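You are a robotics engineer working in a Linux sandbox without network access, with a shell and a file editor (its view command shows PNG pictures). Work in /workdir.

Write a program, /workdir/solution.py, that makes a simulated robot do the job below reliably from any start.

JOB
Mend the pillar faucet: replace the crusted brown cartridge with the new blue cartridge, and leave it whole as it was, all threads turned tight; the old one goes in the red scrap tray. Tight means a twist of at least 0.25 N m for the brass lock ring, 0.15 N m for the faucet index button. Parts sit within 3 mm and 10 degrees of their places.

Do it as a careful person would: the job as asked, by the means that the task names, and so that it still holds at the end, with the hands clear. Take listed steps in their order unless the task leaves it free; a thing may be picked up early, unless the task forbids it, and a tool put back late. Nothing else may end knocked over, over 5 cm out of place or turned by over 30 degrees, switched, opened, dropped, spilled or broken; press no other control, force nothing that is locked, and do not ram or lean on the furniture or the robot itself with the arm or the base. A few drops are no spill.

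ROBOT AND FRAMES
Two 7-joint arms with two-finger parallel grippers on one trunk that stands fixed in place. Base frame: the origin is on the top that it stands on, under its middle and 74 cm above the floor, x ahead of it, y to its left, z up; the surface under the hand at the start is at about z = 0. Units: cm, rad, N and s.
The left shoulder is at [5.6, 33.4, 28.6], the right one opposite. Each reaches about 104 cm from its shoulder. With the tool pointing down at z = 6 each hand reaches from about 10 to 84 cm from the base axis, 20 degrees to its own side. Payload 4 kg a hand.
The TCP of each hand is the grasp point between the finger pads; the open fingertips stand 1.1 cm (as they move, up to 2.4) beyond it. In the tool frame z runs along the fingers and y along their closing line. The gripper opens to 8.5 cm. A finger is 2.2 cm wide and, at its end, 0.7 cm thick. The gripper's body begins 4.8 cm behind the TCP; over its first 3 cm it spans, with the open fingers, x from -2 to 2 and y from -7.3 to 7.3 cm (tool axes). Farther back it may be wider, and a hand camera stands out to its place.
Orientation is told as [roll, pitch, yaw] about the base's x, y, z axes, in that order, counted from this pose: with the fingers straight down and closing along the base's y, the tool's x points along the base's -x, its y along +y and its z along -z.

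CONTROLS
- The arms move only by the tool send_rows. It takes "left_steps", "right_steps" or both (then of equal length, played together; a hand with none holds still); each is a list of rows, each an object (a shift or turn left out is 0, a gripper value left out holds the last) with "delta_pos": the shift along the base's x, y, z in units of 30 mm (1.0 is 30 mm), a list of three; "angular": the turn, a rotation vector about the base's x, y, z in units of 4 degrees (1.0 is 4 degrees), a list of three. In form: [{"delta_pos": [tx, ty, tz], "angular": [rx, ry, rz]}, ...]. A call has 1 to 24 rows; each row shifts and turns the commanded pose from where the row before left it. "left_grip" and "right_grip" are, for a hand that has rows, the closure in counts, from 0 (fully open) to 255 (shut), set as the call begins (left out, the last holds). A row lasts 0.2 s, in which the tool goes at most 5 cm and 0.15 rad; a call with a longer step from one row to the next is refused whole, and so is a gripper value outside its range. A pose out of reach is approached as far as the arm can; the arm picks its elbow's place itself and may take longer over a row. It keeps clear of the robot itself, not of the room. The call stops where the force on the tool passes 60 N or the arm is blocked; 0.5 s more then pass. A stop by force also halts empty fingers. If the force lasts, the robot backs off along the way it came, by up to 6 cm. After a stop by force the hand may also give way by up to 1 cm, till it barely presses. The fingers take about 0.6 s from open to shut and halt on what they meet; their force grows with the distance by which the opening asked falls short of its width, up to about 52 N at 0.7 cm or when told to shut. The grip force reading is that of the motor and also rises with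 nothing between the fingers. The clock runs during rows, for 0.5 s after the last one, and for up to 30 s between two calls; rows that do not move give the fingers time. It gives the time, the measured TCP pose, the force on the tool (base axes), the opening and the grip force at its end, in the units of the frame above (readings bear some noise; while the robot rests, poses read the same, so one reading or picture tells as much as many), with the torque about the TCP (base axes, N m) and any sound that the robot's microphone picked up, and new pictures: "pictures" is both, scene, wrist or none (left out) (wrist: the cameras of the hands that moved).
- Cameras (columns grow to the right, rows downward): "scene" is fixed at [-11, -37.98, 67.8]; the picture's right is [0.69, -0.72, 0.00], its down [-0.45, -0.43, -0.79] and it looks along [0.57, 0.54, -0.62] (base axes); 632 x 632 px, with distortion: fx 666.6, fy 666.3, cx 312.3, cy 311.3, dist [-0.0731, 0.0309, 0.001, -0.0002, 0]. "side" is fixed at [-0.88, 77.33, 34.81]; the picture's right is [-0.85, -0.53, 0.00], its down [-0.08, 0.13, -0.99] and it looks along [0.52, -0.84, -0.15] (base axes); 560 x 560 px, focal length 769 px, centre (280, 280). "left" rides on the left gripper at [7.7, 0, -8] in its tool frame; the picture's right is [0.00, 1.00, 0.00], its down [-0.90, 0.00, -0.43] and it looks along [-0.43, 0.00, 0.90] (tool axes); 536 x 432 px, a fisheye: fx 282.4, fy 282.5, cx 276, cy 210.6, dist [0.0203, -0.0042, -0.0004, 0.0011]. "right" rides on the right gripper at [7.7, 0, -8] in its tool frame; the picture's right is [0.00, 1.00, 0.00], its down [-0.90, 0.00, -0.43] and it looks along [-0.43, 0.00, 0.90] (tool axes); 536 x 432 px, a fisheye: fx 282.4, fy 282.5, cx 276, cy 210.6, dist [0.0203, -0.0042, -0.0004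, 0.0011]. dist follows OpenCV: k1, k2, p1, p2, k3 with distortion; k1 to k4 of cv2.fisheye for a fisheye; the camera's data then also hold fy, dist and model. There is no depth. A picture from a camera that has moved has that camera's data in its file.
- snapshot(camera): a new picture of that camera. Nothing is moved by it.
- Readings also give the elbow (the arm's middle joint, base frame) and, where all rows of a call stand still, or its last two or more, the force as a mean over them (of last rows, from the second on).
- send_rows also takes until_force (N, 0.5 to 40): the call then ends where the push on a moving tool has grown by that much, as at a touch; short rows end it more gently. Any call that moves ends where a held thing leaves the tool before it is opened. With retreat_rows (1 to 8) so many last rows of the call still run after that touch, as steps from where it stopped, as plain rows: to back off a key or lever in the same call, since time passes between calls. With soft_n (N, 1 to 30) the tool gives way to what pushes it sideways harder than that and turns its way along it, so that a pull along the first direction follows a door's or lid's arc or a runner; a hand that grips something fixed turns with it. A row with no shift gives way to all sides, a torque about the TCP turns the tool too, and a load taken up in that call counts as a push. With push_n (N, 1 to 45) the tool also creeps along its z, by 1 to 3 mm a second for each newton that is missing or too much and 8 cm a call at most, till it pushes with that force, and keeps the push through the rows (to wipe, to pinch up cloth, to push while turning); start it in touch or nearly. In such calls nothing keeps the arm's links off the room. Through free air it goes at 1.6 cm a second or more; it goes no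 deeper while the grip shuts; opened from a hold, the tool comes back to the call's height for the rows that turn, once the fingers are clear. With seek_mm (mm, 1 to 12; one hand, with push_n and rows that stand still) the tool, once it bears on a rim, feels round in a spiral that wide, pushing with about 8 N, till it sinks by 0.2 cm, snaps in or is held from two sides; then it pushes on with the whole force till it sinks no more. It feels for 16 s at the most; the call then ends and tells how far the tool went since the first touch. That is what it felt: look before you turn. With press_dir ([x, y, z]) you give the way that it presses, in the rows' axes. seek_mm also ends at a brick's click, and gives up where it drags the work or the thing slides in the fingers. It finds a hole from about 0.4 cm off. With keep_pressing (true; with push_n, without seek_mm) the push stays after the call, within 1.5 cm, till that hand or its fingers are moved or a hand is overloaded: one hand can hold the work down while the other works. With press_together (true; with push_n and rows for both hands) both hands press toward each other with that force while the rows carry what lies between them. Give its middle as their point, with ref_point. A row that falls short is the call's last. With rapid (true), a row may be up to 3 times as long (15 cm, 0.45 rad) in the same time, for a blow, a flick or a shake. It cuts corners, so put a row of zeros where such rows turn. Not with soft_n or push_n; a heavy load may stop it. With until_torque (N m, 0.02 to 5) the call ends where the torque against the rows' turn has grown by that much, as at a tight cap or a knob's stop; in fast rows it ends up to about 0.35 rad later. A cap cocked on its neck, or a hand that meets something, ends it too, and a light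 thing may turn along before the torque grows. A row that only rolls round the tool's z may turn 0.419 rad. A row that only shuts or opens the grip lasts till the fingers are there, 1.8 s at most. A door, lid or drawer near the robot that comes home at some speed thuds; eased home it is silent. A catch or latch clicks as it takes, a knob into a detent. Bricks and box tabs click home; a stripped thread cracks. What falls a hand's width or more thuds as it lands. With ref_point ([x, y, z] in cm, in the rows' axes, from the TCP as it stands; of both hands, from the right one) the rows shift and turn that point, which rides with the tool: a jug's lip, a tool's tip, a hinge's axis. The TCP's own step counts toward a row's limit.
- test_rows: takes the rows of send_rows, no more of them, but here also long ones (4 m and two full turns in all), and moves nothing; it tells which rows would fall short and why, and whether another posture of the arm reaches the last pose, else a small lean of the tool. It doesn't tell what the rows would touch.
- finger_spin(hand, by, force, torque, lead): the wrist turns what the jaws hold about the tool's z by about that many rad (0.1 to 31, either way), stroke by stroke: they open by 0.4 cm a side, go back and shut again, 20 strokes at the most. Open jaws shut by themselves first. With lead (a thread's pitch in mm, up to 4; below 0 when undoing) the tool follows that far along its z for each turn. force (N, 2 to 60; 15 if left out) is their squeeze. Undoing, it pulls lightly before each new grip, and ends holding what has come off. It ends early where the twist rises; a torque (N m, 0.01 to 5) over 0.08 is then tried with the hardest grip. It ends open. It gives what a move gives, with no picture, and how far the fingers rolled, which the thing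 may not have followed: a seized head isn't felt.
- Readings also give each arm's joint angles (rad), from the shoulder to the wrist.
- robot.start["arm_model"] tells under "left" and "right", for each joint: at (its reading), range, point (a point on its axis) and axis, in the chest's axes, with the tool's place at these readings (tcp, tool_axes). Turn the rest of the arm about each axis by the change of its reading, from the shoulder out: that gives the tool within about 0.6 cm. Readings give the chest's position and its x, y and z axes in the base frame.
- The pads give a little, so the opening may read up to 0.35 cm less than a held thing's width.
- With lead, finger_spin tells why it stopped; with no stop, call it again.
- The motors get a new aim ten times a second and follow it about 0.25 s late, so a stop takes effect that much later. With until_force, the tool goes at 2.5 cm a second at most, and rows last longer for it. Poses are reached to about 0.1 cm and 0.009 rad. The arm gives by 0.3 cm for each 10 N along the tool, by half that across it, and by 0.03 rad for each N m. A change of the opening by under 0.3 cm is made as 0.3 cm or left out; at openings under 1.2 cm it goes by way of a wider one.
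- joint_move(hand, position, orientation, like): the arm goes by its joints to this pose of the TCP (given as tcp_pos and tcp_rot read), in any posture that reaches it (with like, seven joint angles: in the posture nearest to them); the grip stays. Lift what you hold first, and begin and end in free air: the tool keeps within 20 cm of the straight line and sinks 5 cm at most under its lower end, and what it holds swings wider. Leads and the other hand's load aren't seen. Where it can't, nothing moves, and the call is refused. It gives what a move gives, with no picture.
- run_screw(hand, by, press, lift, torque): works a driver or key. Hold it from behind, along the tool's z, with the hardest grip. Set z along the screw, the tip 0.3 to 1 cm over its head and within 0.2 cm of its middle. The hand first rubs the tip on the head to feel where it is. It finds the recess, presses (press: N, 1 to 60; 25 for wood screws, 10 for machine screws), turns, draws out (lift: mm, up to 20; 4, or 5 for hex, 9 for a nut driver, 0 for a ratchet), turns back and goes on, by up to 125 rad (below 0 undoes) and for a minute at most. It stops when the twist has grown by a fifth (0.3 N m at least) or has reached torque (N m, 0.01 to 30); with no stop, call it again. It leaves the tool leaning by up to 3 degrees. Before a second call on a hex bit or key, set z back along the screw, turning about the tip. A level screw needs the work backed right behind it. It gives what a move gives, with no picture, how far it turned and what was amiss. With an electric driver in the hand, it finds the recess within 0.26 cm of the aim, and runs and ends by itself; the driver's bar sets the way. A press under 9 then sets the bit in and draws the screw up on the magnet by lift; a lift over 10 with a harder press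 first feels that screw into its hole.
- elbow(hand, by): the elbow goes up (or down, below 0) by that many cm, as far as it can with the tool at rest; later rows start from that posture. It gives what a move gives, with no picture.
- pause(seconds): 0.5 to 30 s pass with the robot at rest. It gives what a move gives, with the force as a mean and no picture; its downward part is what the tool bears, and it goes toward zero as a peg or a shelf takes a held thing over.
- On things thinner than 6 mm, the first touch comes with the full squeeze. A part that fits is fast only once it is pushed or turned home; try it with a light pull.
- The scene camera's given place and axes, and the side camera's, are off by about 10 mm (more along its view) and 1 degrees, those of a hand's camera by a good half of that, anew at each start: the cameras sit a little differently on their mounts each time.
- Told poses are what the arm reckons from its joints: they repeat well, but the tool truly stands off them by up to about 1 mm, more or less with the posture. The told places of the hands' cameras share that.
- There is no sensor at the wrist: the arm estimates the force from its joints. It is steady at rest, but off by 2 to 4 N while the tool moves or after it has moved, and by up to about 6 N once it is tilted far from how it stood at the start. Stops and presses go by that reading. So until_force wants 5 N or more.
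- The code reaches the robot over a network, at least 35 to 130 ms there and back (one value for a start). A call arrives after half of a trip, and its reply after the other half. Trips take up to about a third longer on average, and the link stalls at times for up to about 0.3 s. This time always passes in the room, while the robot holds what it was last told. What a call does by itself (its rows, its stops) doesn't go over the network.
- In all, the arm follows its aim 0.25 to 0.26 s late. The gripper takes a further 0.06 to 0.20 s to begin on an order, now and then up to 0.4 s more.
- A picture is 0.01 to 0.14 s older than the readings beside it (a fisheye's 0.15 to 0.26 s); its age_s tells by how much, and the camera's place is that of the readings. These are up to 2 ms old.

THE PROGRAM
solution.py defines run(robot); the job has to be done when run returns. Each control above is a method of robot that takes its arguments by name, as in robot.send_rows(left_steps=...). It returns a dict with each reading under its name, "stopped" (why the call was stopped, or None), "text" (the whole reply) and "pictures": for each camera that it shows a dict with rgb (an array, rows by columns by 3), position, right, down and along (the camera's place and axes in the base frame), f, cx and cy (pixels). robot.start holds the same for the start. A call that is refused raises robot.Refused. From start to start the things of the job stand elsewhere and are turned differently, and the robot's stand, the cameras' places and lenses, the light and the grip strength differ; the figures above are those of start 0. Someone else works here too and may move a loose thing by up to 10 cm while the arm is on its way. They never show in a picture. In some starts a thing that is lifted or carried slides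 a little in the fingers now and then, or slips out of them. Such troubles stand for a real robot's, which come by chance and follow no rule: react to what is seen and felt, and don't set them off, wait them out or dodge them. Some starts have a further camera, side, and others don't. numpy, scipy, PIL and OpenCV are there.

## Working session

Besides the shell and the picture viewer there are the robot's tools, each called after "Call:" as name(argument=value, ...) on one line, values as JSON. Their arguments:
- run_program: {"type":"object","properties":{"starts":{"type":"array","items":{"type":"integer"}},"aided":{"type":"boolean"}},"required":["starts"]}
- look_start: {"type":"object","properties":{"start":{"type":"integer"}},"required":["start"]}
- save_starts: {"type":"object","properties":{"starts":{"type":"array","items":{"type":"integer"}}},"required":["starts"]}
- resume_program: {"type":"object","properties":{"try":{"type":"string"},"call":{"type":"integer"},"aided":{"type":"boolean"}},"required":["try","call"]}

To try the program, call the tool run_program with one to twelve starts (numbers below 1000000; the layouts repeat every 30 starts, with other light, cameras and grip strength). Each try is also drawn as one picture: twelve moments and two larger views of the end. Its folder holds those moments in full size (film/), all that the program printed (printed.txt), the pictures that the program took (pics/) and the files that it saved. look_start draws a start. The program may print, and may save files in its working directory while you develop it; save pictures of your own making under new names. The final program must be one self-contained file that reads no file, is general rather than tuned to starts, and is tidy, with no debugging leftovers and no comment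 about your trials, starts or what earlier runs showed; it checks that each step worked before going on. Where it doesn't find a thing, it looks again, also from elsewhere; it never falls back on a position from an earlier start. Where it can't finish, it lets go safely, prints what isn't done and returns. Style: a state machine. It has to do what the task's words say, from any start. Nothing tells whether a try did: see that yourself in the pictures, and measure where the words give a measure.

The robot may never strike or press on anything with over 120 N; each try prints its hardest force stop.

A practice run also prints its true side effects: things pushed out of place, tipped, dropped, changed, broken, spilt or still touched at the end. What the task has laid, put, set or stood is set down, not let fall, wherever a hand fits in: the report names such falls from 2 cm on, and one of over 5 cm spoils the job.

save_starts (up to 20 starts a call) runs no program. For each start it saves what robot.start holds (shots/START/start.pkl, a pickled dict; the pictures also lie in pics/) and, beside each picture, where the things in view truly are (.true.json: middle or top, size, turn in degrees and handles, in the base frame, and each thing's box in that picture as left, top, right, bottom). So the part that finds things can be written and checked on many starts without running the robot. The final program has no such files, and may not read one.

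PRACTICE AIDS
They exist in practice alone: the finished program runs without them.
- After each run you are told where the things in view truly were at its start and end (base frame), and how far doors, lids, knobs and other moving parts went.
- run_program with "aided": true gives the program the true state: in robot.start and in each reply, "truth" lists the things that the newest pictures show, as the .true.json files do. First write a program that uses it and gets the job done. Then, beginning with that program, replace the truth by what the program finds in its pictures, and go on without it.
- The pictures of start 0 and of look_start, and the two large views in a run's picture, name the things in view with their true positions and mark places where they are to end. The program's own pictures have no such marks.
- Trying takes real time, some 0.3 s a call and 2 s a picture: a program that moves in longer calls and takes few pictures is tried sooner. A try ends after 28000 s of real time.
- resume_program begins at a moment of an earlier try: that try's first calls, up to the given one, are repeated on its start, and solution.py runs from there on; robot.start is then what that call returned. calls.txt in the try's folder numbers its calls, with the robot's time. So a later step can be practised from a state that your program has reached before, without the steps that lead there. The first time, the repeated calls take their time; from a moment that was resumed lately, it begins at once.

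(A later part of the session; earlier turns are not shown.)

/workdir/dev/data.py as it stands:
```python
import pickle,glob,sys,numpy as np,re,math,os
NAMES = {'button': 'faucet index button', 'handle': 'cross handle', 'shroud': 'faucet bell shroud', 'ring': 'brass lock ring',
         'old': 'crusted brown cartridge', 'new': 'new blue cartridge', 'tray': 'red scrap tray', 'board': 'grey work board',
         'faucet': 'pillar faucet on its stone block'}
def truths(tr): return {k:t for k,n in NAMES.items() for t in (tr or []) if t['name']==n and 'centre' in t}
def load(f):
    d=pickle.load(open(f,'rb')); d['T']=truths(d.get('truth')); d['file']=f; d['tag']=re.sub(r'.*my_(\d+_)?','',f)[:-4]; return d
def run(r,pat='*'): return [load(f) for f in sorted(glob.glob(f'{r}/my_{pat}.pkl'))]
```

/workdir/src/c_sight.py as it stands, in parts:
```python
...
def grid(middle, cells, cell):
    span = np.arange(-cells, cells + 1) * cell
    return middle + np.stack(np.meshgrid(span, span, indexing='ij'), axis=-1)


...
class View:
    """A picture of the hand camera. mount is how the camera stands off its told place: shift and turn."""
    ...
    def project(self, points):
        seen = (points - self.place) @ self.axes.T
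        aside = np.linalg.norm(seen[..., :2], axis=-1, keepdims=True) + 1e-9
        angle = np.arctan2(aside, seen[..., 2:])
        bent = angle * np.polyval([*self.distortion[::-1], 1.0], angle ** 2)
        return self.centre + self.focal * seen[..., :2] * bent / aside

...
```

```bash
cd /workdir && sed -n 1,330p src/e_job.py
```

```text
# ---------------------------------------------------------------------------- job

HELPER_REST = (36.0, 60.0, 36.0)
HELPER_POSTURE = (-1.47, 0.93, -1.96, 1.42, 0.94, 1.97, 1.93)
HELPER_YAWS = np.arange(3, 8) * math.pi / 6
WORK_POSTURE = (0.91, 0.4, -0.22, 1.32, 0.09, 1.43, 2.01)
LOOKOUTS = [((29.0, 8.0, 32.0), 0.0), ((33.0, -6.0, 30.0), -0.6), ((31.0, 20.0, 30.0), 0.3), ((27.0, 6.0, 32.0), -2.6)]
MEETING = np.array([37.0, 0.0, 33.0])
POINTING_LEFT = np.array([math.pi / 2, 0.0, 0.0])
TAKE_OFF_ORDER = ('button', 'handle', 'shroud', 'ring', 'old')
FIT_ORDER = ('new', 'ring', 'shroud', 'handle', 'button')
STROKE = 2.0
GRIP_ANGLES = {'handle': math.pi / 4 + np.arange(4) * math.pi / 2, 'new': np.arange(4) * math.pi / 2}
MOST_TRIES = 8     # of one state with one part


class State(Enum):
    SURVEY = auto()         # find the faucet, calibrate the camera on it, find the other things
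    TAKE_OFF = auto()       # unscrew or pull the part off the faucet
    PUT_AWAY = auto()       # stand the held part on the board, the old cartridge in the tray
    PICK = auto()           # take the part from where it stands
    PLACE = auto()          # lower the held part onto the faucet
    FASTEN = auto()         # screw or press it home and check that
    RECOVER = auto()        # after trouble: get the hands free
    LOCATE = auto()         # search for the part and see which way up it is
    PICK_FALLEN = auto()    # take a part that lies on its side or head
    HAND_OVER = auto()      # pass it to the left hand
    STAND_UP = auto()       # the left hand stands it on its foot
    FINISH = auto()
    GIVE_UP = auto()


class Job:
    """The state machine. Each state's method returns the next state; trouble leads to RECOVER."""

    def __init__(self, robot):
        self.arm, self.helper = Arm(robot, 'right'), Arm(robot, 'left')
        self.eye, self.bench = Eye(self.arm), Bench()
        self.to_take_off, self.to_fit = list(TAKE_OFF_ORDER), list(FIT_ORDER)
        self.loosened = set()           # threaded parts that may sit on the faucet without being screwed on
        self.held_yaw = 0.0             # of the hand against the held part
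        self.held_offset = np.zeros(3)  # of the TCP from the place under the held part
        self.begin_part()

    def begin_part(self):
        self.history, self.trouble = [], 'no step gets further'
        self.fallen = False             # the part is not on its foot
        self.bench.barred = []
        self.bench.mounted = self.to_take_off[1:] or [name for name in FIT_ORDER if name not in self.to_fit]

    def run(self):
        state = State.SURVEY
        while state:
            self.eye.tag = f'{state.name.lower()}_{self.name}'; LOG('==', self.eye.tag)  # DEV
            self.history.append(state)
            try:
                state = getattr(self, state.name.lower())()
            except Trouble as trouble:
                LOG('!!', state.name, self.name, trouble); 'test' in str(trouble) or print('!!', state.name, self.name, str(trouble)[:40])  # DEV
                state, self.trouble = State.RECOVER, trouble
                if isinstance(trouble, Barred):
                    self.bench.barred.append(Pose(*trouble.place))
            if self.history.count(state) >= MOST_TRIES:
                state = State.GIVE_UP

    @property
    def name(self):
        """The part in hand or next in turn."""
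        return next(iter(self.to_take_off + self.to_fit), None)

    @property
    def part(self):
        return PARTS[self.name]

    @property
    def round_grip(self):
        """How the part is held where its turn doesn't matter."""
        return BY_COLLAR if self.name in CARTRIDGES else self.part

    def next_part(self):
        (self.to_take_off or self.to_fit).pop(0)
        self.begin_part()
        return State.TAKE_OFF if self.to_take_off else State.PICK if self.to_fit else State.FINISH

    # ------------------------------------------------------------------------ moving and looking

    def travel(self, target, yaw, lean=UPRIGHT, opening=None):
        """Goes up, over and down; near the robot or the leaflet it turns the hand over the board's middle."""
        arm = self.arm
        level = arm.aim[2]
        if distance(arm.aim, target) > 2.0 or abs(yaw - arm.yaw) > 0.2:
            level = max(TRAVEL_HEIGHT, target[2])
            if arm.aim[2] < level - 0.1:
                arm.reach(at(arm.aim, level))
            if not self.bench.way_is_clear(Pose(arm.aim[:2], arm.yaw), Pose(target[:2], yaw)):
                arm.reach(at(self.bench.board.xy, level))
                arm.reach(arm.aim, yaw, lean)
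        arm.reach(at(target, max(level, target[2])), yaw, lean, opening=opening)
        if target[2] < level - 0.1:
            arm.reach(target, step=0.5, until_force=15.0)

    def lookouts(self):
        """Views of the whole bench, each from another place."""
        for place, yaw in LOOKOUTS:
            self.arm.reach(at(self.arm.aim, max(self.arm.aim[2], TRAVEL_HEIGHT)))
            self.arm.reach(place, yaw, UPRIGHT)
            yield self.eye.look()

    def views_around(self, xy, height, options):
        """Views from over one place, at yaws that lie well apart among the options."""
        yaws = [min(options, key=lambda yaw: abs(yaw - self.arm.yaw), default=free_yaw(xy))]
        for _ in range(4):
            apart = [min(abs(wrap(yaw - taken)) for taken in yaws) for yaw in options]
            if max(apart, default=0.0) > 0.7:
                yaws.append(options[int(np.argmax(apart))])
        for yaw in sorted(yaws, reverse=True):
            self.travel(at(xy, height), yaw)
            yield self.eye.look()

    def look_for(self, what, find, views=()):
        """The first pose that find gives, from these views and then from the lookouts."""
        for view in chain(views, self.lookouts()):
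            pose = find(view)
            if pose:
                return pose
        raise Trouble(f'the {what} is not to be seen')

    def find_tray(self, view):
        return MARKS['tray'].find(view, BOARD_TOP, Pose(view.place[:2]), 30.0)

    def keep_track(self, view):
        """Takes in where the things that stand in the hand's way are now."""
        bench = self.bench
        bench.tray = MARKS['tray'].find(view, BOARD_TOP, bench.tray, 12.0, swing=0.7) or bench.tray
        if 'old' not in self.to_take_off:
            bench.loose['old'] = bench.tray
        if 'new' in bench.loose:
            bench.loose['new'] = find_part(view, bench, 'new', bench.loose['new'], 12.0) or bench.loose['new']

    def confirm(self, view, pose, reach=1.5):
        """The loose part's exact pose, which has to be near the given one."""
        seen = find_part(view, self.bench, f'fallen {self.name}' if self.fallen else self.name, pose, reach)
        if seen is None:
            raise Trouble(f'the {self.part.label} is no longer where it was')
        self.bench.loose[self.name] = seen
        LOG('   seen', self.name, np.round(seen.xy, 2), round(math.degrees(seen.yaw) - 180, 1))  # DEV
        return seen

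    def over_faucet(self, turn=None, opening=None):
        """Brings the hand over the pillar and measures the faucet anew. turn: of the hand against the spout."""
        bench, mark = self.bench, MARKS['faucet']

        def yaw():
            middle = free_yaw(bench.faucet.xy)
            return middle if turn is None else middle + wrap(bench.faucet.yaw + turn - middle)
        for _ in range(4):
            last = bench.faucet
            self.travel(at(last.xy, TRAVEL_HEIGHT), yaw(), opening=opening)
            view = self.eye.look()
            bench.faucet = (mark.find(view, BOARD_TOP, last, 1.0, swing=0.06)
                            or self.look_for('faucet', lambda seen: mark.find(seen, BOARD_TOP, last, 14.0, swing=1.0), [view]))
            LOG('   faucet', np.round(bench.faucet.xy, 2), round(math.degrees(bench.faucet.yaw) - 180, 1))  # DEV
            if distance(bench.faucet.xy, self.arm.aim) < 1.0 and abs(bench.faucet.yaw - last.yaw) < 0.1:
                return bench.faucet.xy, yaw()
        raise Trouble('the faucet does not stay in its place')

    def approach_faucet(self):
        """Brings the empty hand over the faucet, turned so that the fingers fit the part on it."""
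        turn = min(GRIP_ANGLES.get(self.name, ALL_YAWS), key=lambda angle: abs(wrap(self.bench.faucet.yaw + angle + 0.6)))
        xy, yaw = self.over_faucet(None if self.part.pitch else turn, self.part.opening)
        self.arm.move(at(xy, TRAVEL_HEIGHT), yaw)

    def close_in(self, target, yaw=None):
        """Lowers the open fingers round a part, feeling for anything in their way."""
        arm = self.arm
        arm.move(at(target, arm.aim[2]), yaw)
        over = at(target, min(target[2] + 1.2, arm.aim[2]))
        if not arm.touch_down(over[2], force=12.0, step=0.5):
            arm.settle(over)
            if not arm.touch_down(target[2], force=10.0, step=0.35) or arm.pos[2] < target[2] + 0.85:
                return
        raise Barred(f'the fingers do not get round the {self.part.label}', target, arm.yaw)

    def set_down(self, arm, target, opening):
        """Stands the held part on what is under it, lets go and rises clear of it."""
        arm.reach(target + 1.3 * UP, step=0.5, until_force=15.0)
        if not arm.touch_down(target[2] - 1.2):
            raise Trouble(f'there is nothing under the {self.part.label}')
        arm.set_fingers(opening)
        self.bench.loose[self.name] = Pose(target[:2] - self.held_offset[:2], arm.yaw - self.held_yaw)
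        arm.move(at(arm.aim, self.bench.floor(target[:2]) + self.part.height + 4.0), step=2.0)

    def park_helper(self):
        helper = self.helper
        if not (helper.move(at(helper.aim, max(helper.aim[2], MEETING[2]))) and helper.move(HELPER_REST, lean=UPRIGHT)):
            raise Trouble('the left hand does not get out of the way')
        if helper.read('elbow')[1] < 55.0:
            helper.take_posture(HELPER_REST, 1.0, HELPER_POSTURE)

    # ------------------------------------------------------------------------ taking apart

    def survey(self):
        arm, bench = self.arm, self.bench
        self.park_helper()
        arm.take_posture(*LOOKOUTS[0], WORK_POSTURE)
        views = []

        def find_faucet(view):
            views[:] = [view]
            return find_whole_faucet(view, arm.pos[:2])
        faucet = self.look_for('faucet', find_faucet)
        for turn in (2.2, 0.75, -0.75, -2.2):
            arm.reach(at(faucet.xy, TRAVEL_HEIGHT), free_yaw(faucet.xy) + turn)
            views.append(self.eye.look())
        bench.faucet = self.eye.calibrate(views, faucet)
        bench.board = self.look_for('board', lambda view: MARKS['board'].find(view, 0.0, Pose(faucet.xy, math.pi / 2), 22.0), views[:1])
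        bench.tray = self.look_for('tray', self.find_tray, views)
        bench.loose['new'] = self.look_for('new cartridge', lambda view: find_part(view, bench, 'new', Pose(view.place[:2]), 30.0), views)
        return State.TAKE_OFF

    def take_off(self):
        arm, part = self.arm, self.part
        self.approach_faucet()
        self.close_in(at(self.bench.faucet.xy, part.seat + part.hold))
        arm.seize(part)
        if part.pitch:
            self.unscrew()
        else:
            self.pull_off()
        self.held_yaw, self.held_offset = arm.yaw - self.bench.faucet.yaw, part.hold * UP
        if not arm.move(at(arm.aim, TRAVEL_HEIGHT), step=1.5):
            raise Trouble(f'the {part.label} does not come up')
        return State.PUT_AWAY

    def unscrew(self):
        """Turns in strokes, following the thread, until a light pull lifts the part."""
        arm, part = self.arm, self.part
        middle, done = arm.yaw, 0.0
        free_height = part.seat + part.hold + THREAD_TURNS * part.pitch + 0.05
        arm.move(yaw=middle + 0.24, step=0.06, rest=2)
        while done < 2 * math.pi * (THREAD_TURNS + 2.5):
            stroke = middle + STROKE - arm.yaw
            climb = np.clip(free_height - arm.aim[2], 0.0, part.pitch * stroke / (2 * math.pi))
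            start = arm.yaw
            arm.move(arm.aim + climb * UP, middle + STROKE)
            done += arm.yaw - start
            if done > 2 * math.pi * THREAD_TURNS + 0.3 or self.name in self.loosened:
                before = arm.push
                self.loosened.add(self.name)
                arm.rise(0.4, step=0.2, rest=2)
                if before - arm.push < 6.0:
                    return
                self.loosened.discard(self.name)
                arm.rise(-0.4)
            arm.set_fingers(part.width + 1.1)
            arm.move(yaw=middle - STROKE)
            arm.seize(part)
        raise Trouble(f'the {part.label} does not come off')

    def pull_off(self):
        """Pulls the part out of its fit, first slowly, then briskly. If the load stays, the block has come along."""
        arm = self.arm
        start, unloaded = arm.aim, arm.push
        for pulls in ([(0.3, 0.1)] * {'handle': 2, 'shroud': 6}.get(self.name, 10), [(3.0, 3.0)]):
            for length, step in pulls:
                arm.rise(length, step=step, rest=2)
            if unloaded - arm.push < 10.0:
                return
            arm.move(start, step=0.15)
        raise Trouble(f'the {self.part.label} is stuck')

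    def put_away(self):
        arm, bench, name, part = self.arm, self.bench, self.name, self.part
        scrap, leaning = name == 'old' and not self.fallen, np.any(arm.lean)
        yaws = [arm.yaw] if leaning else ALL_YAWS
        for _ in range(4):
            xy = bench.tray_spot() if scrap else bench.free_spot(name, yaws, arm.lean)
            target = at(xy, bench.floor(xy)) + self.held_offset
            yaw = arm.yaw if leaning else bench.best_yaw(xy, target[2], yaws, part.opening, name)
            self.travel(at(target, TRAVEL_HEIGHT), yaw, arm.lean)
            view = self.eye.look()
            if scrap:
                bench.tray = self.look_for('tray', self.find_tray, [view])
            self.keep_track(view)
            if (distance(bench.tray_spot(), arm.aim) < 1.0) if scrap else (bench.spot_scores(xy, name, [yaw], arm.lean) > -np.inf):
                break
        else:
            raise Trouble(f'the place for the {part.label} does not stay free')
        self.set_down(arm, target, max(part.opening, arm.width + 1.0))
        self.eye.look()  # DEV
        return State.LOCATE if self.fallen else self.next_part() if self.to_take_off else State.PICK

    # ------------------------------------------------------------------------ putting together

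    def pick(self):
        arm, bench, name, part = self.arm, self.bench, self.name, self.part
        view = self.look_down_on(bench.loose[name].xy)
        self.keep_track(view)
        pose = self.confirm(view, bench.loose[name], 2.5)
        if np.any(lean_to_reach(pose.xy)):
            return self.fetch(pose)
        floor = bench.floor(pose.xy)
        hover = floor + part.height + 4.0
        if name == 'new':
            pose = self.study_cartridge(pose, hover)
            if pose is None:
                return self.fetch(bench.loose[name])
        angles = GRIP_ANGLES.get(name, ALL_YAWS)
        if not part.pitch:
            angles = [angle for angle in angles if within_range(bench.faucet.xy, [bench.faucet.yaw + angle])]
        yaw = bench.best_yaw(pose.xy, floor + part.hold, pose.yaw + np.array(angles), part.opening, name)
        if bench.clearance(pose.xy, floor + part.hold, yaw, part.opening, name) < 0.1 and self.history[-2:-1] != [State.PUT_AWAY]:
            return self.fetch(pose)
        self.travel(at(pose.xy, hover), yaw, opening=part.opening)
        seen = self.confirm(self.eye.look(), pose)
        self.held_yaw, self.held_offset = yaw - pose.yaw, part.hold * UP
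        self.close_in(at((pose if name == 'new' else seen).xy, floor + part.hold), seen.yaw + self.held_yaw)
        self.take(part)
        return State.PUT_AWAY if self.to_take_off else State.PLACE

    def look_down_on(self, xy):
        lean = lean_to_reach(xy)
        yaw = free_yaw(xy) if np.any(lean) else self.bench.best_yaw(xy, TRAVEL_HEIGHT, ALL_YAWS, 8.5)
        self.travel(at(xy, TRAVEL_HEIGHT), yaw, lean, self.part.opening)
        return self.eye.look()

    def study_cartridge(self, pose, hover):
        """The new cartridge's place and turn, from the sides that there is room on; None if they don't tell."""
```

```bash
cd /workdir && sed -n '331,$p' src/e_job.py
```

```text
        options = self.bench.open_yaws(pose.xy, hover, self.part.opening, 'new')
        if len(options) < 5:
            return None
        views, places = zip(*((view, self.confirm(view, pose).xy) for view in self.views_around(pose.xy, hover, options)))
        pose = self.bench.loose['new'] = Pose(cross_bearings(views, places))
        yaw = cartridge_yaw(views, pose.xy, self.bench.floor(pose.xy))
        return None if yaw is None else Pose(pose.xy, yaw)

    def fetch(self, pose):
        """Takes a part from a far or narrow place, to stand it in a better one."""
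        grip, floor = self.round_grip, self.bench.floor(pose.xy)
        yaw, lean = free_yaw(pose.xy), lean_to_reach(pose.xy)
        if not np.any(lean):
            yaw, lean = self.bench.best_lean(pose.xy, floor + grip.hold, grip.opening, self.name)
        tips = (grip.hold - TCP_TO_TIPS + FINGER_HALF_WIDTH * np.linalg.norm(lean)) * UP
        self.held_yaw, self.held_offset = yaw - pose.yaw, tips - TCP_TO_TIPS * tool_axes(yaw, lean)[:, 2]
        self.travel(at(pose.xy + self.held_offset[:2], floor + grip.height + 4.0), yaw, lean, grip.opening)
        self.close_in(at(self.confirm(self.eye.look(), pose).xy, floor) + self.held_offset)
        self.take(grip, tolerance=2.2 if self.name == 'handle' else 0.3)
        return State.PUT_AWAY

    def take(self, grip, tolerance=0.3):
        self.arm.seize(grip, tolerance)
        del self.bench.loose[self.name]
        self.arm.rise(3.0, step=1.0)

    def place(self):
        arm, name, part = self.arm, self.name, self.part
        xy, yaw = self.over_faucet(None if part.pitch else self.held_yaw)
        over = at(xy, (NECK_TOP if name == 'new' else STUD_TOP) + part.hold + 0.8)
        if not arm.move(over, yaw, step=2.0):
            raise Trouble('the way down is blocked')
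        arm.settle(over)
        rests = part.seat + part.hold + {'new': 2.3, 'shroud': 0.15}.get(name, THREAD_TURNS * part.pitch)
        slack = 0.25 if name == 'button' else 0.7
        self.loosened.add(name)
        arm.touch_down(rests - 0.6, force=10.0 if name == 'shroud' else 7.0)
        LOG('   rests', name, round(arm.pos[2] - rests, 2))  # DEV
        if arm.pos[2] > rests + slack:
            self.eye.look()  # DEV
            arm.play([STILL] * 3, push_n=12, seek_mm=5)
            arm.aim_at_measured()
            if arm.pos[2] > rests + slack:
                raise Trouble(f'the {part.label} does not go on')
        if name == 'new':
            arm.touch_down(part.seat + part.hold - 0.6, force=36.0)
            arm.move(at(arm.aim, arm.pos[2]))
            if arm.pos[2] > part.seat + part.hold + 1.2:
                raise Trouble('the new cartridge does not go in')
        return State.FASTEN

    def fasten(self):
        arm, name, part = self.arm, self.name, self.part
        if part.pitch:
            self.screw_on()
        arm.set_fingers(part.opening)
        proud = self.feel_top()
        if proud > {'new': -0.4, 'shroud': -0.4, 'handle': 0.15}.get(name, math.inf):
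            self.press()
            proud = self.feel_top()
        arm.move(at(arm.aim, TRAVEL_HEIGHT), step=2.0)
        self.eye.look()  # DEV
        if not -0.4 < proud < (0.4 if name == 'new' else 0.27):
            raise Trouble(f'the {part.label} is not seated')
        return self.next_part()

    def feel_top(self):
        """Touches the part's upper face with the fingertips and tells how far it stands over its place."""
        arm, part = self.arm, self.part
        home = part.seat + part.face + TCP_TO_TIPS
        arm.move(at(arm.aim, max(arm.aim[2], home + 1.5)), step=2.0)
        if abs(arm.width - part.straddle) > 0.3:
            arm.set_fingers(part.straddle)
        arm.touch_down(home - 0.7, step=0.12)
        LOG('   proud', self.name, round(arm.pos[2] - home, 2))  # DEV
        return arm.pos[2] - home

    def press(self):
        """Presses harder and harder with the fingertips, until the part snaps in or takes a firm push."""
        arm = self.arm
        arm.sounds = ''
        for _ in range(14):
            if not arm.rise(-0.3, rest=2) or 'snap' in arm.sounds or arm.push > 46.0:
                return

    def screw_on(self):
        """Runs the part down its thread with a light grip, then tightens it with a hard one."""
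        arm, part = self.arm, self.part
        middle, left = arm.yaw, 2 * math.pi * THREAD_TURNS
        self.loosened.discard(self.name)
        while left > 1.0:
            arm.set_fingers(part.width - 0.35)
            start = arm.yaw
            by = min(left - 0.9, start - (middle - STROKE))
            if not arm.move(arm.aim - part.pitch * by / (2 * math.pi) * UP, start - by) and start - arm.yaw < 0.2:
                raise Trouble(f'the {part.label} does not turn')
            left -= start - arm.yaw
            arm.set_fingers(part.width + 1.1)
            height = part.seat + part.hold + part.pitch * left / (2 * math.pi)
            if abs(arm.aim[2] - height) > 0.15:
                arm.move(at(arm.aim, height))
            arm.move(yaw=middle + (STROKE if left > 1.0 else 1.0))
        for _ in range(8):
            if self.tighten(middle - 1.0) > 0.8 * part.twist:
                return
            arm.move(yaw=middle + 1.0)
        raise Trouble(f'the {part.label} does not get tight')

    def tighten(self, last_yaw):
        """One hard stroke. Tells the twist at its end: how far the torque falls as the fingers open."""
        arm, part = self.arm, self.part
        arm.seize(part)
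        arm.rest()
        zero = arm.twist
        row = (-part.pitch * 0.07 / (2 * math.pi) * UP, -0.07 * UP)
        arm.play([row] * int((arm.yaw - last_yaw) / 0.07), until_torque=0.22)
        arm.aim_at_measured()
        arm.move(rest=2)
        for _ in range(8):
            if arm.twist - zero > part.twist + 0.04:
                break
            arm.move(yaw=arm.yaw - 0.04, rest=2)
        loaded = arm.twist
        arm.set_fingers(part.width + 1.1)
        arm.rest()
        LOG('   twist', self.name, round(loaded - arm.twist, 2))  # DEV
        return loaded - arm.twist

    # ------------------------------------------------------------------------ trouble

    def recover(self):
        arm, helper, bench = self.arm, self.helper, self.bench
        failed = next(state for state in reversed(self.history) if state is not State.RECOVER)
        if failed in (State.SURVEY, State.FINISH):
            arm.move(at(arm.aim, max(arm.aim[2], 28.0)))
            return failed
        if helper.holding:
            return State.STAND_UP
        self.eye.look()  # DEV
        if failed in (State.HAND_OVER, State.STAND_UP):
            bench.loose.setdefault(self.name, Pose((helper if failed is State.STAND_UP else arm).pos[:2]))
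            helper.set_fingers(self.round_grip.opening)
            helper.move(helper.aim - 8.0 * helper.aim_axes[:, 2], step=2.0)
            self.park_helper()
            arm.reach(MEETING, lean=UPRIGHT)
        carrying = arm.holding and failed not in (State.TAKE_OFF, State.FASTEN)
        if not carrying:
            arm.set_fingers(max(self.part.opening, BY_BODY.opening if self.fallen else 0.0))
        arm.move(at(arm.aim, max(arm.aim[2], TRAVEL_HEIGHT)), step=0.3 if carrying and failed is State.PLACE else 1.5)
        return State.PUT_AWAY if carrying else State.TAKE_OFF if failed is State.FASTEN else State.LOCATE

    def locate(self):
        """Searches round the part's last place, then all over the bench. What is found nowhere is on the faucet."""
        arm, bench, name = self.arm, self.bench, self.name
        last = bench.loose.setdefault(name, Pose(arm.pos[:2]))
        vantage = bench.vantage(last.xy)
        self.travel(at(vantage, TRAVEL_HEIGHT), bench.best_yaw(vantage, TRAVEL_HEIGHT, ALL_YAWS, 8.5), opening=self.part.opening)
        searches = chain([(self.eye.look(), last, 13.0)], ((view, Pose(view.place[:2]), 30.0) for view in self.lookouts()))
        examined = []
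        for view, near, reach in searches:
            for guess in filter(None, (find_part(view, bench, look, near, reach, examined) for look in LOOKS[name])):
                vantage = bench.vantage(guess.xy)
                views = list(self.views_around(vantage, TRAVEL_HEIGHT, bench.open_yaws(vantage, TRAVEL_HEIGHT, 6.8)))
                for look in LOOKS[name]:
                    pose = agreed_pose(views, bench, look, guess)
                    if pose:
                        bench.loose[name], self.fallen = pose, look != name
                        LOG('   located', look, np.round(pose.xy, 2), round(math.degrees(pose.yaw)))  # DEV
                        return State.PICK_FALLEN if self.fallen else State.PICK
                examined.append(guess.xy)
        del bench.loose[name]
        self.fallen = False
        if self.to_take_off or self.part.pitch:
            return State.TAKE_OFF
        self.approach_faucet()
        return State.FASTEN

    def pick_fallen(self):
        """A cartridge is taken across its body, a part that stands on its head by its rim."""
        bench, name = self.bench, self.name
        pose, grip, yaws = bench.loose[name], self.part, ALL_YAWS
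        xy = pose.xy
        if name in CARTRIDGES:
            xy, grip, yaws = pose.place((BODY_MIDDLE - COLLAR_MIDDLE, 0.0)), BY_BODY, [pose.yaw, pose.yaw + math.pi]
        target = at(xy, bench.floor(xy) + grip.hold)
        yaw = bench.best_yaw(xy, target[2], yaws, grip.opening, name)
        if name not in CARTRIDGES and (np.any(lean_to_reach(xy)) or bench.clearance(xy, target[2], yaw, grip.opening, name) < 0.0):
            return self.fetch(pose)
        self.travel(at(xy, TRAVEL_HEIGHT), yaw, opening=grip.opening)
        self.confirm(self.eye.look(), pose, 0.8)
        self.held_yaw, self.held_offset = yaw - pose.yaw, grip.hold * UP
        try:
            self.close_in(target)
        except Barred:
            if name != 'old' or bench.floor(xy) != TRAY_FLOOR:
                raise
            return self.next_part()     # it lies against the tray's wall, but in the tray
        self.take(grip)
        return State.HAND_OVER

    def hand_over(self):
        """The right hand turns the part's top to the left; the left fingers take it between the right ones."""
        arm, helper, part, grip = self.arm, self.helper, self.part, self.round_grip
        if self.name in CARTRIDGES:
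            yaw, lean = within_range(MEETING, [math.pi / 2 + self.held_yaw])[0], UPRIGHT
            foot = MEETING - BODY_MIDDLE * LEFT - (BY_BODY.hold - BODY_RADIUS) * UP
        else:
            yaw, lean = -math.pi, POINTING_LEFT
            foot = MEETING + (part.hold - part.height) * LEFT
        arm.reach(at(arm.aim, TRAVEL_HEIGHT))
        arm.reach(MEETING, yaw)
        arm.reach(MEETING, yaw, lean)
        arm.settle(MEETING)
        target = foot + grip.hold * LEFT
        helper.reach(target + 25.0 * LEFT, 1.5 * math.pi)
        helper.reach(target + 6.0 * LEFT, lean=-POINTING_LEFT, opening=grip.opening)
        helper.settle(target + 6.0 * LEFT)
        self.eye.look()  # DEV
        if not helper.move(target, step=0.5, rest=2, until_force=12.0):
            raise Trouble(f'the left fingers do not get round the {part.label}')
        helper.seize(grip)
        self.eye.look()  # DEV
        return State.STAND_UP

    def stand_up(self):
        arm, helper, bench, grip = self.arm, self.helper, self.bench, self.round_grip
        arm.set_fingers(max(grip.opening, BY_BODY.opening))
        arm.move(arm.aim - 8.0 * LEFT, step=2.0)
        arm.reach(MEETING - 45.0 * LEFT, lean=UPRIGHT)
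        helper.reach(at(helper.aim, MEETING[2]), lean=UPRIGHT)
        xy = bench.free_spot(self.name, HELPER_YAWS, hand='left')
        self.held_offset = grip.hold * UP
        target = at(xy, bench.floor(xy)) + self.held_offset
        helper.reach(helper.aim, max(HELPER_YAWS, key=lambda yaw: bench.clearance(xy, target[2], yaw, grip.opening, self.name)))
        helper.reach(at(xy, TRAVEL_HEIGHT + 4.0))
        self.set_down(helper, target, grip.opening)
        self.park_helper()
        arm.reach(MEETING, free_yaw(MEETING))
        return State.LOCATE

    # ------------------------------------------------------------------------ end

    def finish(self):
        self.travel(at(self.bench.faucet.xy, 30.0), -0.3, opening=8.5)
        self.eye.look()  # DEV

    def give_up(self):
        for arm in (self.helper, self.arm):
            try:
                if arm.holding:
                    arm.move(lean=UPRIGHT)
                    arm.touch_down(2.0, step=0.5)
                arm.set_fingers(min(arm.width + 1.5, 8.5))
                arm.move(at(arm.aim, max(arm.aim[2], 28.0)), step=1.5)
            except Trouble as trouble:
                print(f'The {arm.hand} hand may not be clear: {trouble}.')
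        self.eye.look()  # DEV
        undone = ([f'take off the {PARTS[name].label}' for name in self.to_take_off]
                  + [f'fit the {PARTS[name].label}' for name in self.to_fit])
        print(f'Stopped because {self.trouble}. Not done: {", ".join(undone) or "move the hand away"}.')


def run(robot):
    try:  # DEV
        Job(robot).run()  # DEV
    except Exception as e:  # DEV
        LOG(traceback.format_exc()); print('CRASH', repr(e))  # DEV
    return  # DEV
    Job(robot).run()
```

```bash
cd /workdir && cat dev/t13.py && echo ------- && cat dev/t17.py && echo ------ && cat dev/flip.py && echo ----- && cat dev/ed.py dev/pm.py && ls runs/028_start44 | head -80
```

```text
from env import *
import env
L=[]; env.LOG=lambda *a: L.append(' '.join(map(str,a)))
for k in MARKS: object.__setattr__(MARKS[k],'least_fit',0.0)
def bench(d):
    b=Bench(); b.faucet=tpose(d,'faucet'); b.board=tpose(d,'board'); b.board.yaw=np.pi/2+wrap(b.board.yaw-np.pi/2,np.pi); b.tray=tpose(d,'tray')
    for k in PARTS:
        if k in d['T'] and distance(tpose(d,k).xy,b.faucet.xy)>2: b.loose[k]=tpose(d,k)
    return b
fit=lambda: float(L[-1].split('fit')[1][:5])
if __name__=='__main__':
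  for k in sys.argv[1].split(','):
    for r in sorted(glob.glob('runs/024_*')):
        ds=run(r,'*_fell_'+k); es=run(r,'*_end')
        if len(ds)<2 or k not in ds[0]['T']: continue
        b=bench(es[0]); t=tpose(ds[0],k); o=f"{r[-2:]} {k} {ds[0]['T'][k]['tilt']:3d} fl{b.floor(t.xy)}"
        for look in ('fallen '+k,k):
            ps=[];fs=[]
            for d in ds: ps.append(find_part(View(d,d["mount"]),b,look,t,4.0)); fs.append(fit())
            o+=f" | {look[:3]} {fs[0]:.2f} {fs[1]:.2f} d{distance(ps[0].xy,ps[1].xy):.2f} e{distance(ps[0].xy,t.xy):.1f}"
        look='fallen '+k if ds[0]['T'][k]['tilt']>10 else k; o+=' | wide'
        for d in es[:4]:
            v=View(d,d['mount']); p=find_part(v,b,look,Pose(v.place[:2]),30.); o+=f" {fit():.2f}{'+' if distance(p.xy,t.xy)<3.2 else '-'}"
        print(o)
-------
from t13 import *
import itertools
cases=[]
for r in sorted(glob.glob('runs/024_*')):
    ds=run(r,'*_fell_shroud'); es=run(r,'*_end'); cases.append((r,ds,es[:3],bench(es[0])))
ds=run('runs/026_start44','*_locate_shroud')[:5]; cases.append(('44t',ds[:1],ds[1:4],bench(ds[1])))
for rad,h in ((2.5,2.9),(2.35,2.9),('two',2.9)):
  o=circle(rad,channel='') if rad!='two' else circle(2.5,channel='')+circle(2.25)
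  MARKS['fallen shroud']=Mark(o,h,0.0); print(rad)
  for r,ds,es,b in cases:
    t=tpose(ds[0],'shroud'); o=f"{r[-3:]} {ds[0]['T']['shroud']['tilt']:3d}"
    for d in ds: p=find_part(View(d,d['mount']),b,'fallen shroud',t,3.0); o+=f" {fit():.2f} {np.round(p.xy-t.xy,1)}"
    o+=' | wide'
    for d in es:
        v=View(d,d['mount']); p=find_part(v,b,'fallen shroud',Pose(v.place[:2]),30.); o+=f" {fit():.2f}{'+' if distance(p.xy,t.xy)<3.2 else '-'}"
    if rad==2.5 or ds[0]['T']['shroud']['tilt']>100: print(o)
------


class FaultJob(Job):
    """Turns parts over on purpose, through the hand-over, and lays cartridges down."""
    TODO = {'button', 'shroud', 'ring', 'old', 'new'}

    def lay(self):
        arm, bench = self.arm, self.bench
        xy = bench.free_spot('shroud', ALL_YAWS)
        yaw = min(within_range(xy, [0.0, -math.pi / 2, -math.pi, math.pi / 2]), key=lambda y: -bench.clearance(xy, 5, y, 4, None, tipped(y, 0.8)))
        self.travel(at(xy, TRAVEL_HEIGHT), yaw, tipped(yaw, 0.8))
        arm.reach(at(xy - 2.0 * heading(yaw) * -1, 7.5), step=0.5, until_force=15.0)
        arm.set_fingers(5.0); arm.rest()
        arm.reach(at(arm.aim, TRAVEL_HEIGHT)); arm.reach(arm.aim, lean=UPRIGHT)
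        raise Dropped('test drop')

    def put_away(self):
        if self.name in self.TODO - {'new'}:
            self.TODO = self.TODO - {self.name}
            return self.lay() if self.name == 'old' else State.HAND_OVER
        return Job.put_away(self)

    def place(self):
        if self.name in self.TODO:
            self.TODO = self.TODO - {self.name}
            self.lay()
        return Job.place(self)

    def fasten(self):
        return Job.fasten(self) and None


def run(robot):
    try:
        FaultJob(robot).run()
    except Exception as e:
        LOG(traceback.format_exc()); print('CRASH', repr(e))
-----
def sub(f, pairs):
    f='/workdir/src/'+f; s=open(f).read()
    for a,b in pairs:
        assert s.count(a)==1,(f,a,s.count(a))
        s=s.replace(a,b)
    open(f,'w').write(s)
def between(f,a,b):
    s=open('/workdir/src/'+f).read(); i=s.index(a); return s[i:s.index(b,i)]
import sys,cv2,numpy as np,pickle
# usage: pm.py out cols scale [crop=x0,y0,x1,y1] files(pkl)...
out,cols,sc=sys.argv[1],int(sys.argv[2]),float(sys.argv[3]); fs=sys.argv[4:]
crop=None
if fs[0].startswith('crop='): crop=list(map(int,fs[0][5:].split(','))); fs=fs[1:]
ims=[]
for f in fs:
    im=np.ascontiguousarray(pickle.load(open(f,'rb'))['rgb'][:,:,::-1])
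    if crop: im=im[crop[1]:crop[3],crop[0]:crop[2]]
    im=cv2.resize(im,None,fx=sc,fy=sc,interpolation=cv2.INTER_CUBIC if sc>1 else cv2.INTER_AREA)
    cv2.putText(im,f.split('start')[-1].replace('my_','')[-30:-4],(3,14),0,0.45,(0,255,255),1)
    ims.append(im)
h=max(i.shape[0] for i in ims);w=max(i.shape[1] for i in ims)
W=np.zeros((h*((len(ims)+cols-1)//cols),w*cols,3),np.uint8)
for k,i in enumerate(ims): W[h*(k//cols):h*(k//cols)+i.shape[0],w*(k%cols):w*(k%cols)+i.shape[1]]=i
cv2.imwrite(out,W)
calls.txt
film
film.png
my_000_survey_button.pkl
my_001_survey_button.pkl
my_002_survey_button.pkl
my_003_survey_button.pkl
my_004_survey_button.pkl
my_005_take_off_button.pkl
my_006_hand_over_button.pkl
my_007_hand_over_button.pkl
my_008_locate_button.pkl
my_009_locate_button.pkl
my_010_locate_button.pkl
my_011_locate_button.pkl
my_012_locate_button.pkl
my_013_locate_button.pkl
my_014_locate_button.pkl
my_015_locate_button.pkl
my_016_locate_button.pkl
my_017_locate_button.pkl
my_018_take_off_button.pkl
my_019_recover_button.pkl
my_020_locate_button.pkl
my_021_locate_button.pkl
my_022_locate_button.pkl
my_023_locate_button.pkl
my_024_locate_button.pkl
my_025_locate_button.pkl
my_026_locate_button.pkl
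my_027_locate_button.pkl
my_028_locate_button.pkl
my_029_locate_button.pkl
my_030_locate_button.pkl
my_031_locate_button.pkl
my_032_locate_button.pkl
my_033_locate_button.pkl
my_034_locate_button.pkl
my_035_locate_button.pkl
my_036_locate_button.pkl
my_037_locate_button.pkl
my_038_locate_button.pkl
my_039_locate_button.pkl
my_040_take_off_button.pkl
my_041_recover_button.pkl
my_042_locate_button.pkl
my_043_locate_button.pkl
my_044_locate_button.pkl
my_045_locate_button.pkl
my_046_locate_button.pkl
my_047_locate_button.pkl
my_048_locate_button.pkl
my_049_locate_button.pkl
my_050_locate_button.pkl
my_051_locate_button.pkl
my_052_locate_button.pkl
my_053_locate_button.pkl
my_054_locate_button.pkl
my_055_locate_button.pkl
my_056_locate_button.pkl
my_057_locate_button.pkl
my_058_locate_button.pkl
my_059_locate_button.pkl
my_060_locate_button.pkl
my_061_locate_button.pkl
my_062_take_off_button.pkl
my_063_recover_button.pkl
my_064_locate_button.pkl
my_065_locate_button.pkl
my_066_locate_button.pkl
my_067_locate_button.pkl
my_068_locate_button.pkl
my_069_locate_button.pkl
my_070_locate_button.pkl
my_071_locate_button.pkl
my_072_locate_button.pkl
my_073_locate_button.pkl
my_074_locate_button.pkl
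my_075_locate_button.pkl
my_076_locate_button.pkl
```

```bash
cd /workdir && ls runs/024_start*/ -d; ls runs/024_start44 | grep fell; ls runs | tail -40; cat dev/story.py; python dev/story.py 028_start44 | head -60
```

```text
runs/024_start22/
runs/024_start23/
runs/024_start35/
runs/024_start44/
runs/024_start46/
runs/024_start50/
runs/024_start57/
runs/024_start59/
my_006_fell_button.pkl
my_007_fell_button.pkl
my_009_fell_handle.pkl
my_010_fell_handle.pkl
my_012_fell_shroud.pkl
my_013_fell_shroud.pkl
my_015_fell_ring.pkl
my_016_fell_ring.pkl
my_018_fell_old.pkl
my_019_fell_old.pkl
my_027_fell_new.pkl
my_028_fell_new.pkl
019_start8
020_start1
020_start13
020_start14
020_start2
020_start20
020_start3
020_start7
020_start8
021_start11
021_start22
021_start3
021_start8
022_start11
023_start11
023_start15
023_start20
023_start23
023_start37
023_start38
023_start4
023_start40
023_start48
023_start49
023_start56
023_start59
024_start22
024_start23
024_start35
024_start44
024_start46
024_start50
024_start57
024_start59
025_start3
026_start35
026_start44
027_start35
027_start46
028_start44
import sys,re
# compact story of a run: states, troubles, truths of the part in turn
short={'faucet index button':'button','cross handle':'handle','faucet bell shroud':'shroud','brass lock ring':'ring','crusted brown cartridge':'old','new blue cartridge':'new'}
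for r in sys.argv[1:]:
    out=[];t='0';name='';T={}
    for l in open(f'runs/{r}/my_log.txt'):
        g=re.match(r'\[(\d+)',l)
        if g: t=g[1]
        g=re.match(r'\s+T (.*) \[(.*)\] (\S+) tilt (\S+)',l)
        if g and g[1] in short: T[short[g[1]]]=f'[{g[2]}]t{g[4]}'.replace(', ',' ')
        if l.startswith('=='):
            st,nm=l[3:].strip().rsplit('_',1)
            if nm!=name: out.append(f'\n {t}s {nm}:'); name=nm
            if st!='recover': out.append(st)
        elif l.startswith('!!'): out.append('<'+' '.join(l.split()[3:])[:45]+'>')
        elif l.startswith('   located'): out.append('('+re.sub(r'\s+',' ',l[11:].strip())+' T'+T.get(name,'?')+')')
        elif l.startswith('Traceback'): out.append('CRASH')
    print(r,' '.join(out),t+'s')
028_start44 
 0s button: survey take_off put_away hand_over stand_up locate take_off <the fingers did not close on the part> locate take_off <the fingers did not close on the part> locate take_off <the fingers did not close on the part> locate take_off <the fingers did not close on the part> locate take_off <the fingers did not close on the part> locate take_off <the fingers did not close on the part> locate take_off <the fingers did not close on the part> locate give_up 1119s
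```

```bash
cd /workdir && cat dev/env.py; cat > dev/t18.py <<'E'
from t13 import *
# ortho crops of upturned buttons
tiles=[]
fs=sorted(glob.glob('runs/024_*/my_*fell_button.pkl'))+sorted(glob.glob('runs/028_start44/my_*locate_button.pkl'))[:10]
for f in fs:
    d=load(f) if 'load' in globals() else None
    if 'button' not in d['T']: continue
    t=d['T']['button']; print(f[5:],t['centre'],t['tilt'])
    if t['tilt']<100: continue
    v=View(d,d['mount']); g=grid(np.array(t['centre'][:2]),60,0.04)
    z=t['centre'][2]+0.7
    px=v.project(np.dstack([g,np.full(g.shape[:2],z)])).astype(np.float32)
    im=cv2.remap(np.ascontiguousarray(d['rgb'][:,:,::-1]),px,None,cv2.INTER_CUBIC)
    im=cv2.resize(im,None,fx=2,fy=2,interpolation=cv2.INTER_CUBIC)
    tiles.append(im)
while len(tiles)%5: tiles.append(tiles[0]*0)
cv2.imwrite('v/a.png',np.vstack([np.hstack(tiles[i:i+5]) for i in range(0,len(tiles),5)]))
E
cd dev && cd .. && python dev/t18.py
```

```text
import sys,os; sys.path.insert(0,'/workdir/dev')
from data import *
src=''.join(open('/workdir/src/'+f).read() for f in ('a_head.py','b_arm.py','d_room.py','c_sight.py','c_eye.py') if os.path.exists('/workdir/src/'+f))
exec(compile(src,'sol','exec'))
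LOG=lambda *a: None
def tpose(d,k):
    t=d['T'][k]; yaw=wrap(math.radians(t['yaw'])+(0 if k=='tray' else math.pi)); xy=np.array(t['centre'][:2],float)
    return Pose(xy-2*heading(yaw) if k=='faucet' else xy,yaw)
def draw(d,v,items,sc=2,crop=None):
    im=cv2.resize(np.ascontiguousarray(d['rgb'][:,:,::-1]),None,fx=sc,fy=sc,interpolation=cv2.INTER_CUBIC)
    for pts,col in items:
        for p in pts:
            if np.all(np.isfinite(p)) and np.abs(p).max()<2000: cv2.circle(im,tuple(np.rint(((p+0.5)*sc-0.5)*16).astype(int).tolist()),16,col,-1,cv2.LINE_AA,4)
    if crop: im=im[crop[1]*sc:crop[3]*sc,crop[0]*sc:crop[2]*sc].copy()
    cv2.putText(im,d['file'].split('start')[-1].replace('my_','')[:-4],(3,14),0,0.45,(0,255,255),1)
    return im
def sheet(ims,cols,out='/workdir/v/a.png'):
    h=max(i.shape[0] for i in ims);w=max(i.shape[1] for i in ims)
    W=np.zeros((h*((len(ims)+cols-1)//cols),w*cols,3),np.uint8)
    for k,i in enumerate(ims): W[h*(k//cols):h*(k//cols)+i.shape[0],w*(k%cols):w*(k%cols)+i.shape[1]]=i
    cv2.imwrite(out,W)
024_start22/my_006_fell_button.pkl [34.5, -8.4, 1.5] 0
024_start22/my_007_fell_button.pkl [34.5, -8.4, 1.5] 0
024_start23/my_006_fell_button.pkl [41.9, -5.7, 1.5] 0
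024_start23/my_007_fell_button.pkl [41.9, -5.7, 1.5] 0
024_start35/my_006_fell_button.pkl [28.5, 4.0, 3.7] 0
024_start35/my_007_fell_button.pkl [28.5, 4.0, 3.7] 0
024_start44/my_006_fell_button.pkl [24.9, -11.1, 1.5] 180
024_start44/my_007_fell_button.pkl [24.9, -11.1, 1.5] 180
024_start46/my_006_fell_button.pkl [50.1, 6.5, 0.7] 0
024_start46/my_007_fell_button.pkl [50.1, 6.5, 0.7] 0
024_start50/my_006_fell_button.pkl [35.3, -0.5, 1.5] 0
024_start50/my_007_fell_button.pkl [35.3, -0.5, 1.5] 0
024_start57/my_006_fell_button.pkl [37.5, -6.0, 1.5] 0
024_start57/my_007_fell_button.pkl [37.5, -6.0, 1.5] 0
024_start59/my_006_fell_button.pkl [24.5, 11.8, 1.5] 0
024_start59/my_007_fell_button.pkl [24.5, 11.8, 1.5] 0
028_start44/my_008_locate_button.pkl [23.1, -8.1, 1.5] 180
028_start44/my_009_locate_button.pkl [23.1, -8.1, 1.5] 180
028_start44/my_010_locate_button.pkl [23.1, -8.1, 1.5] 180
028_start44/my_011_locate_button.pkl [23.1, -8.1, 1.5] 180
028_start44/my_012_locate_button.pkl [23.1, -8.1, 1.5] 180
028_start44/my_013_locate_button.pkl [23.1, -8.1, 1.5] 180
028_start44/my_014_locate_button.pkl [23.1, -8.1, 1.5] 180
028_start44/my_015_locate_button.pkl [23.1, -8.1, 1.5] 180
028_start44/my_016_locate_button.pkl [23.1, -8.1, 1.5] 180
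028_start44/my_017_locate_button.pkl [23.1, -8.1, 1.5] 180
```

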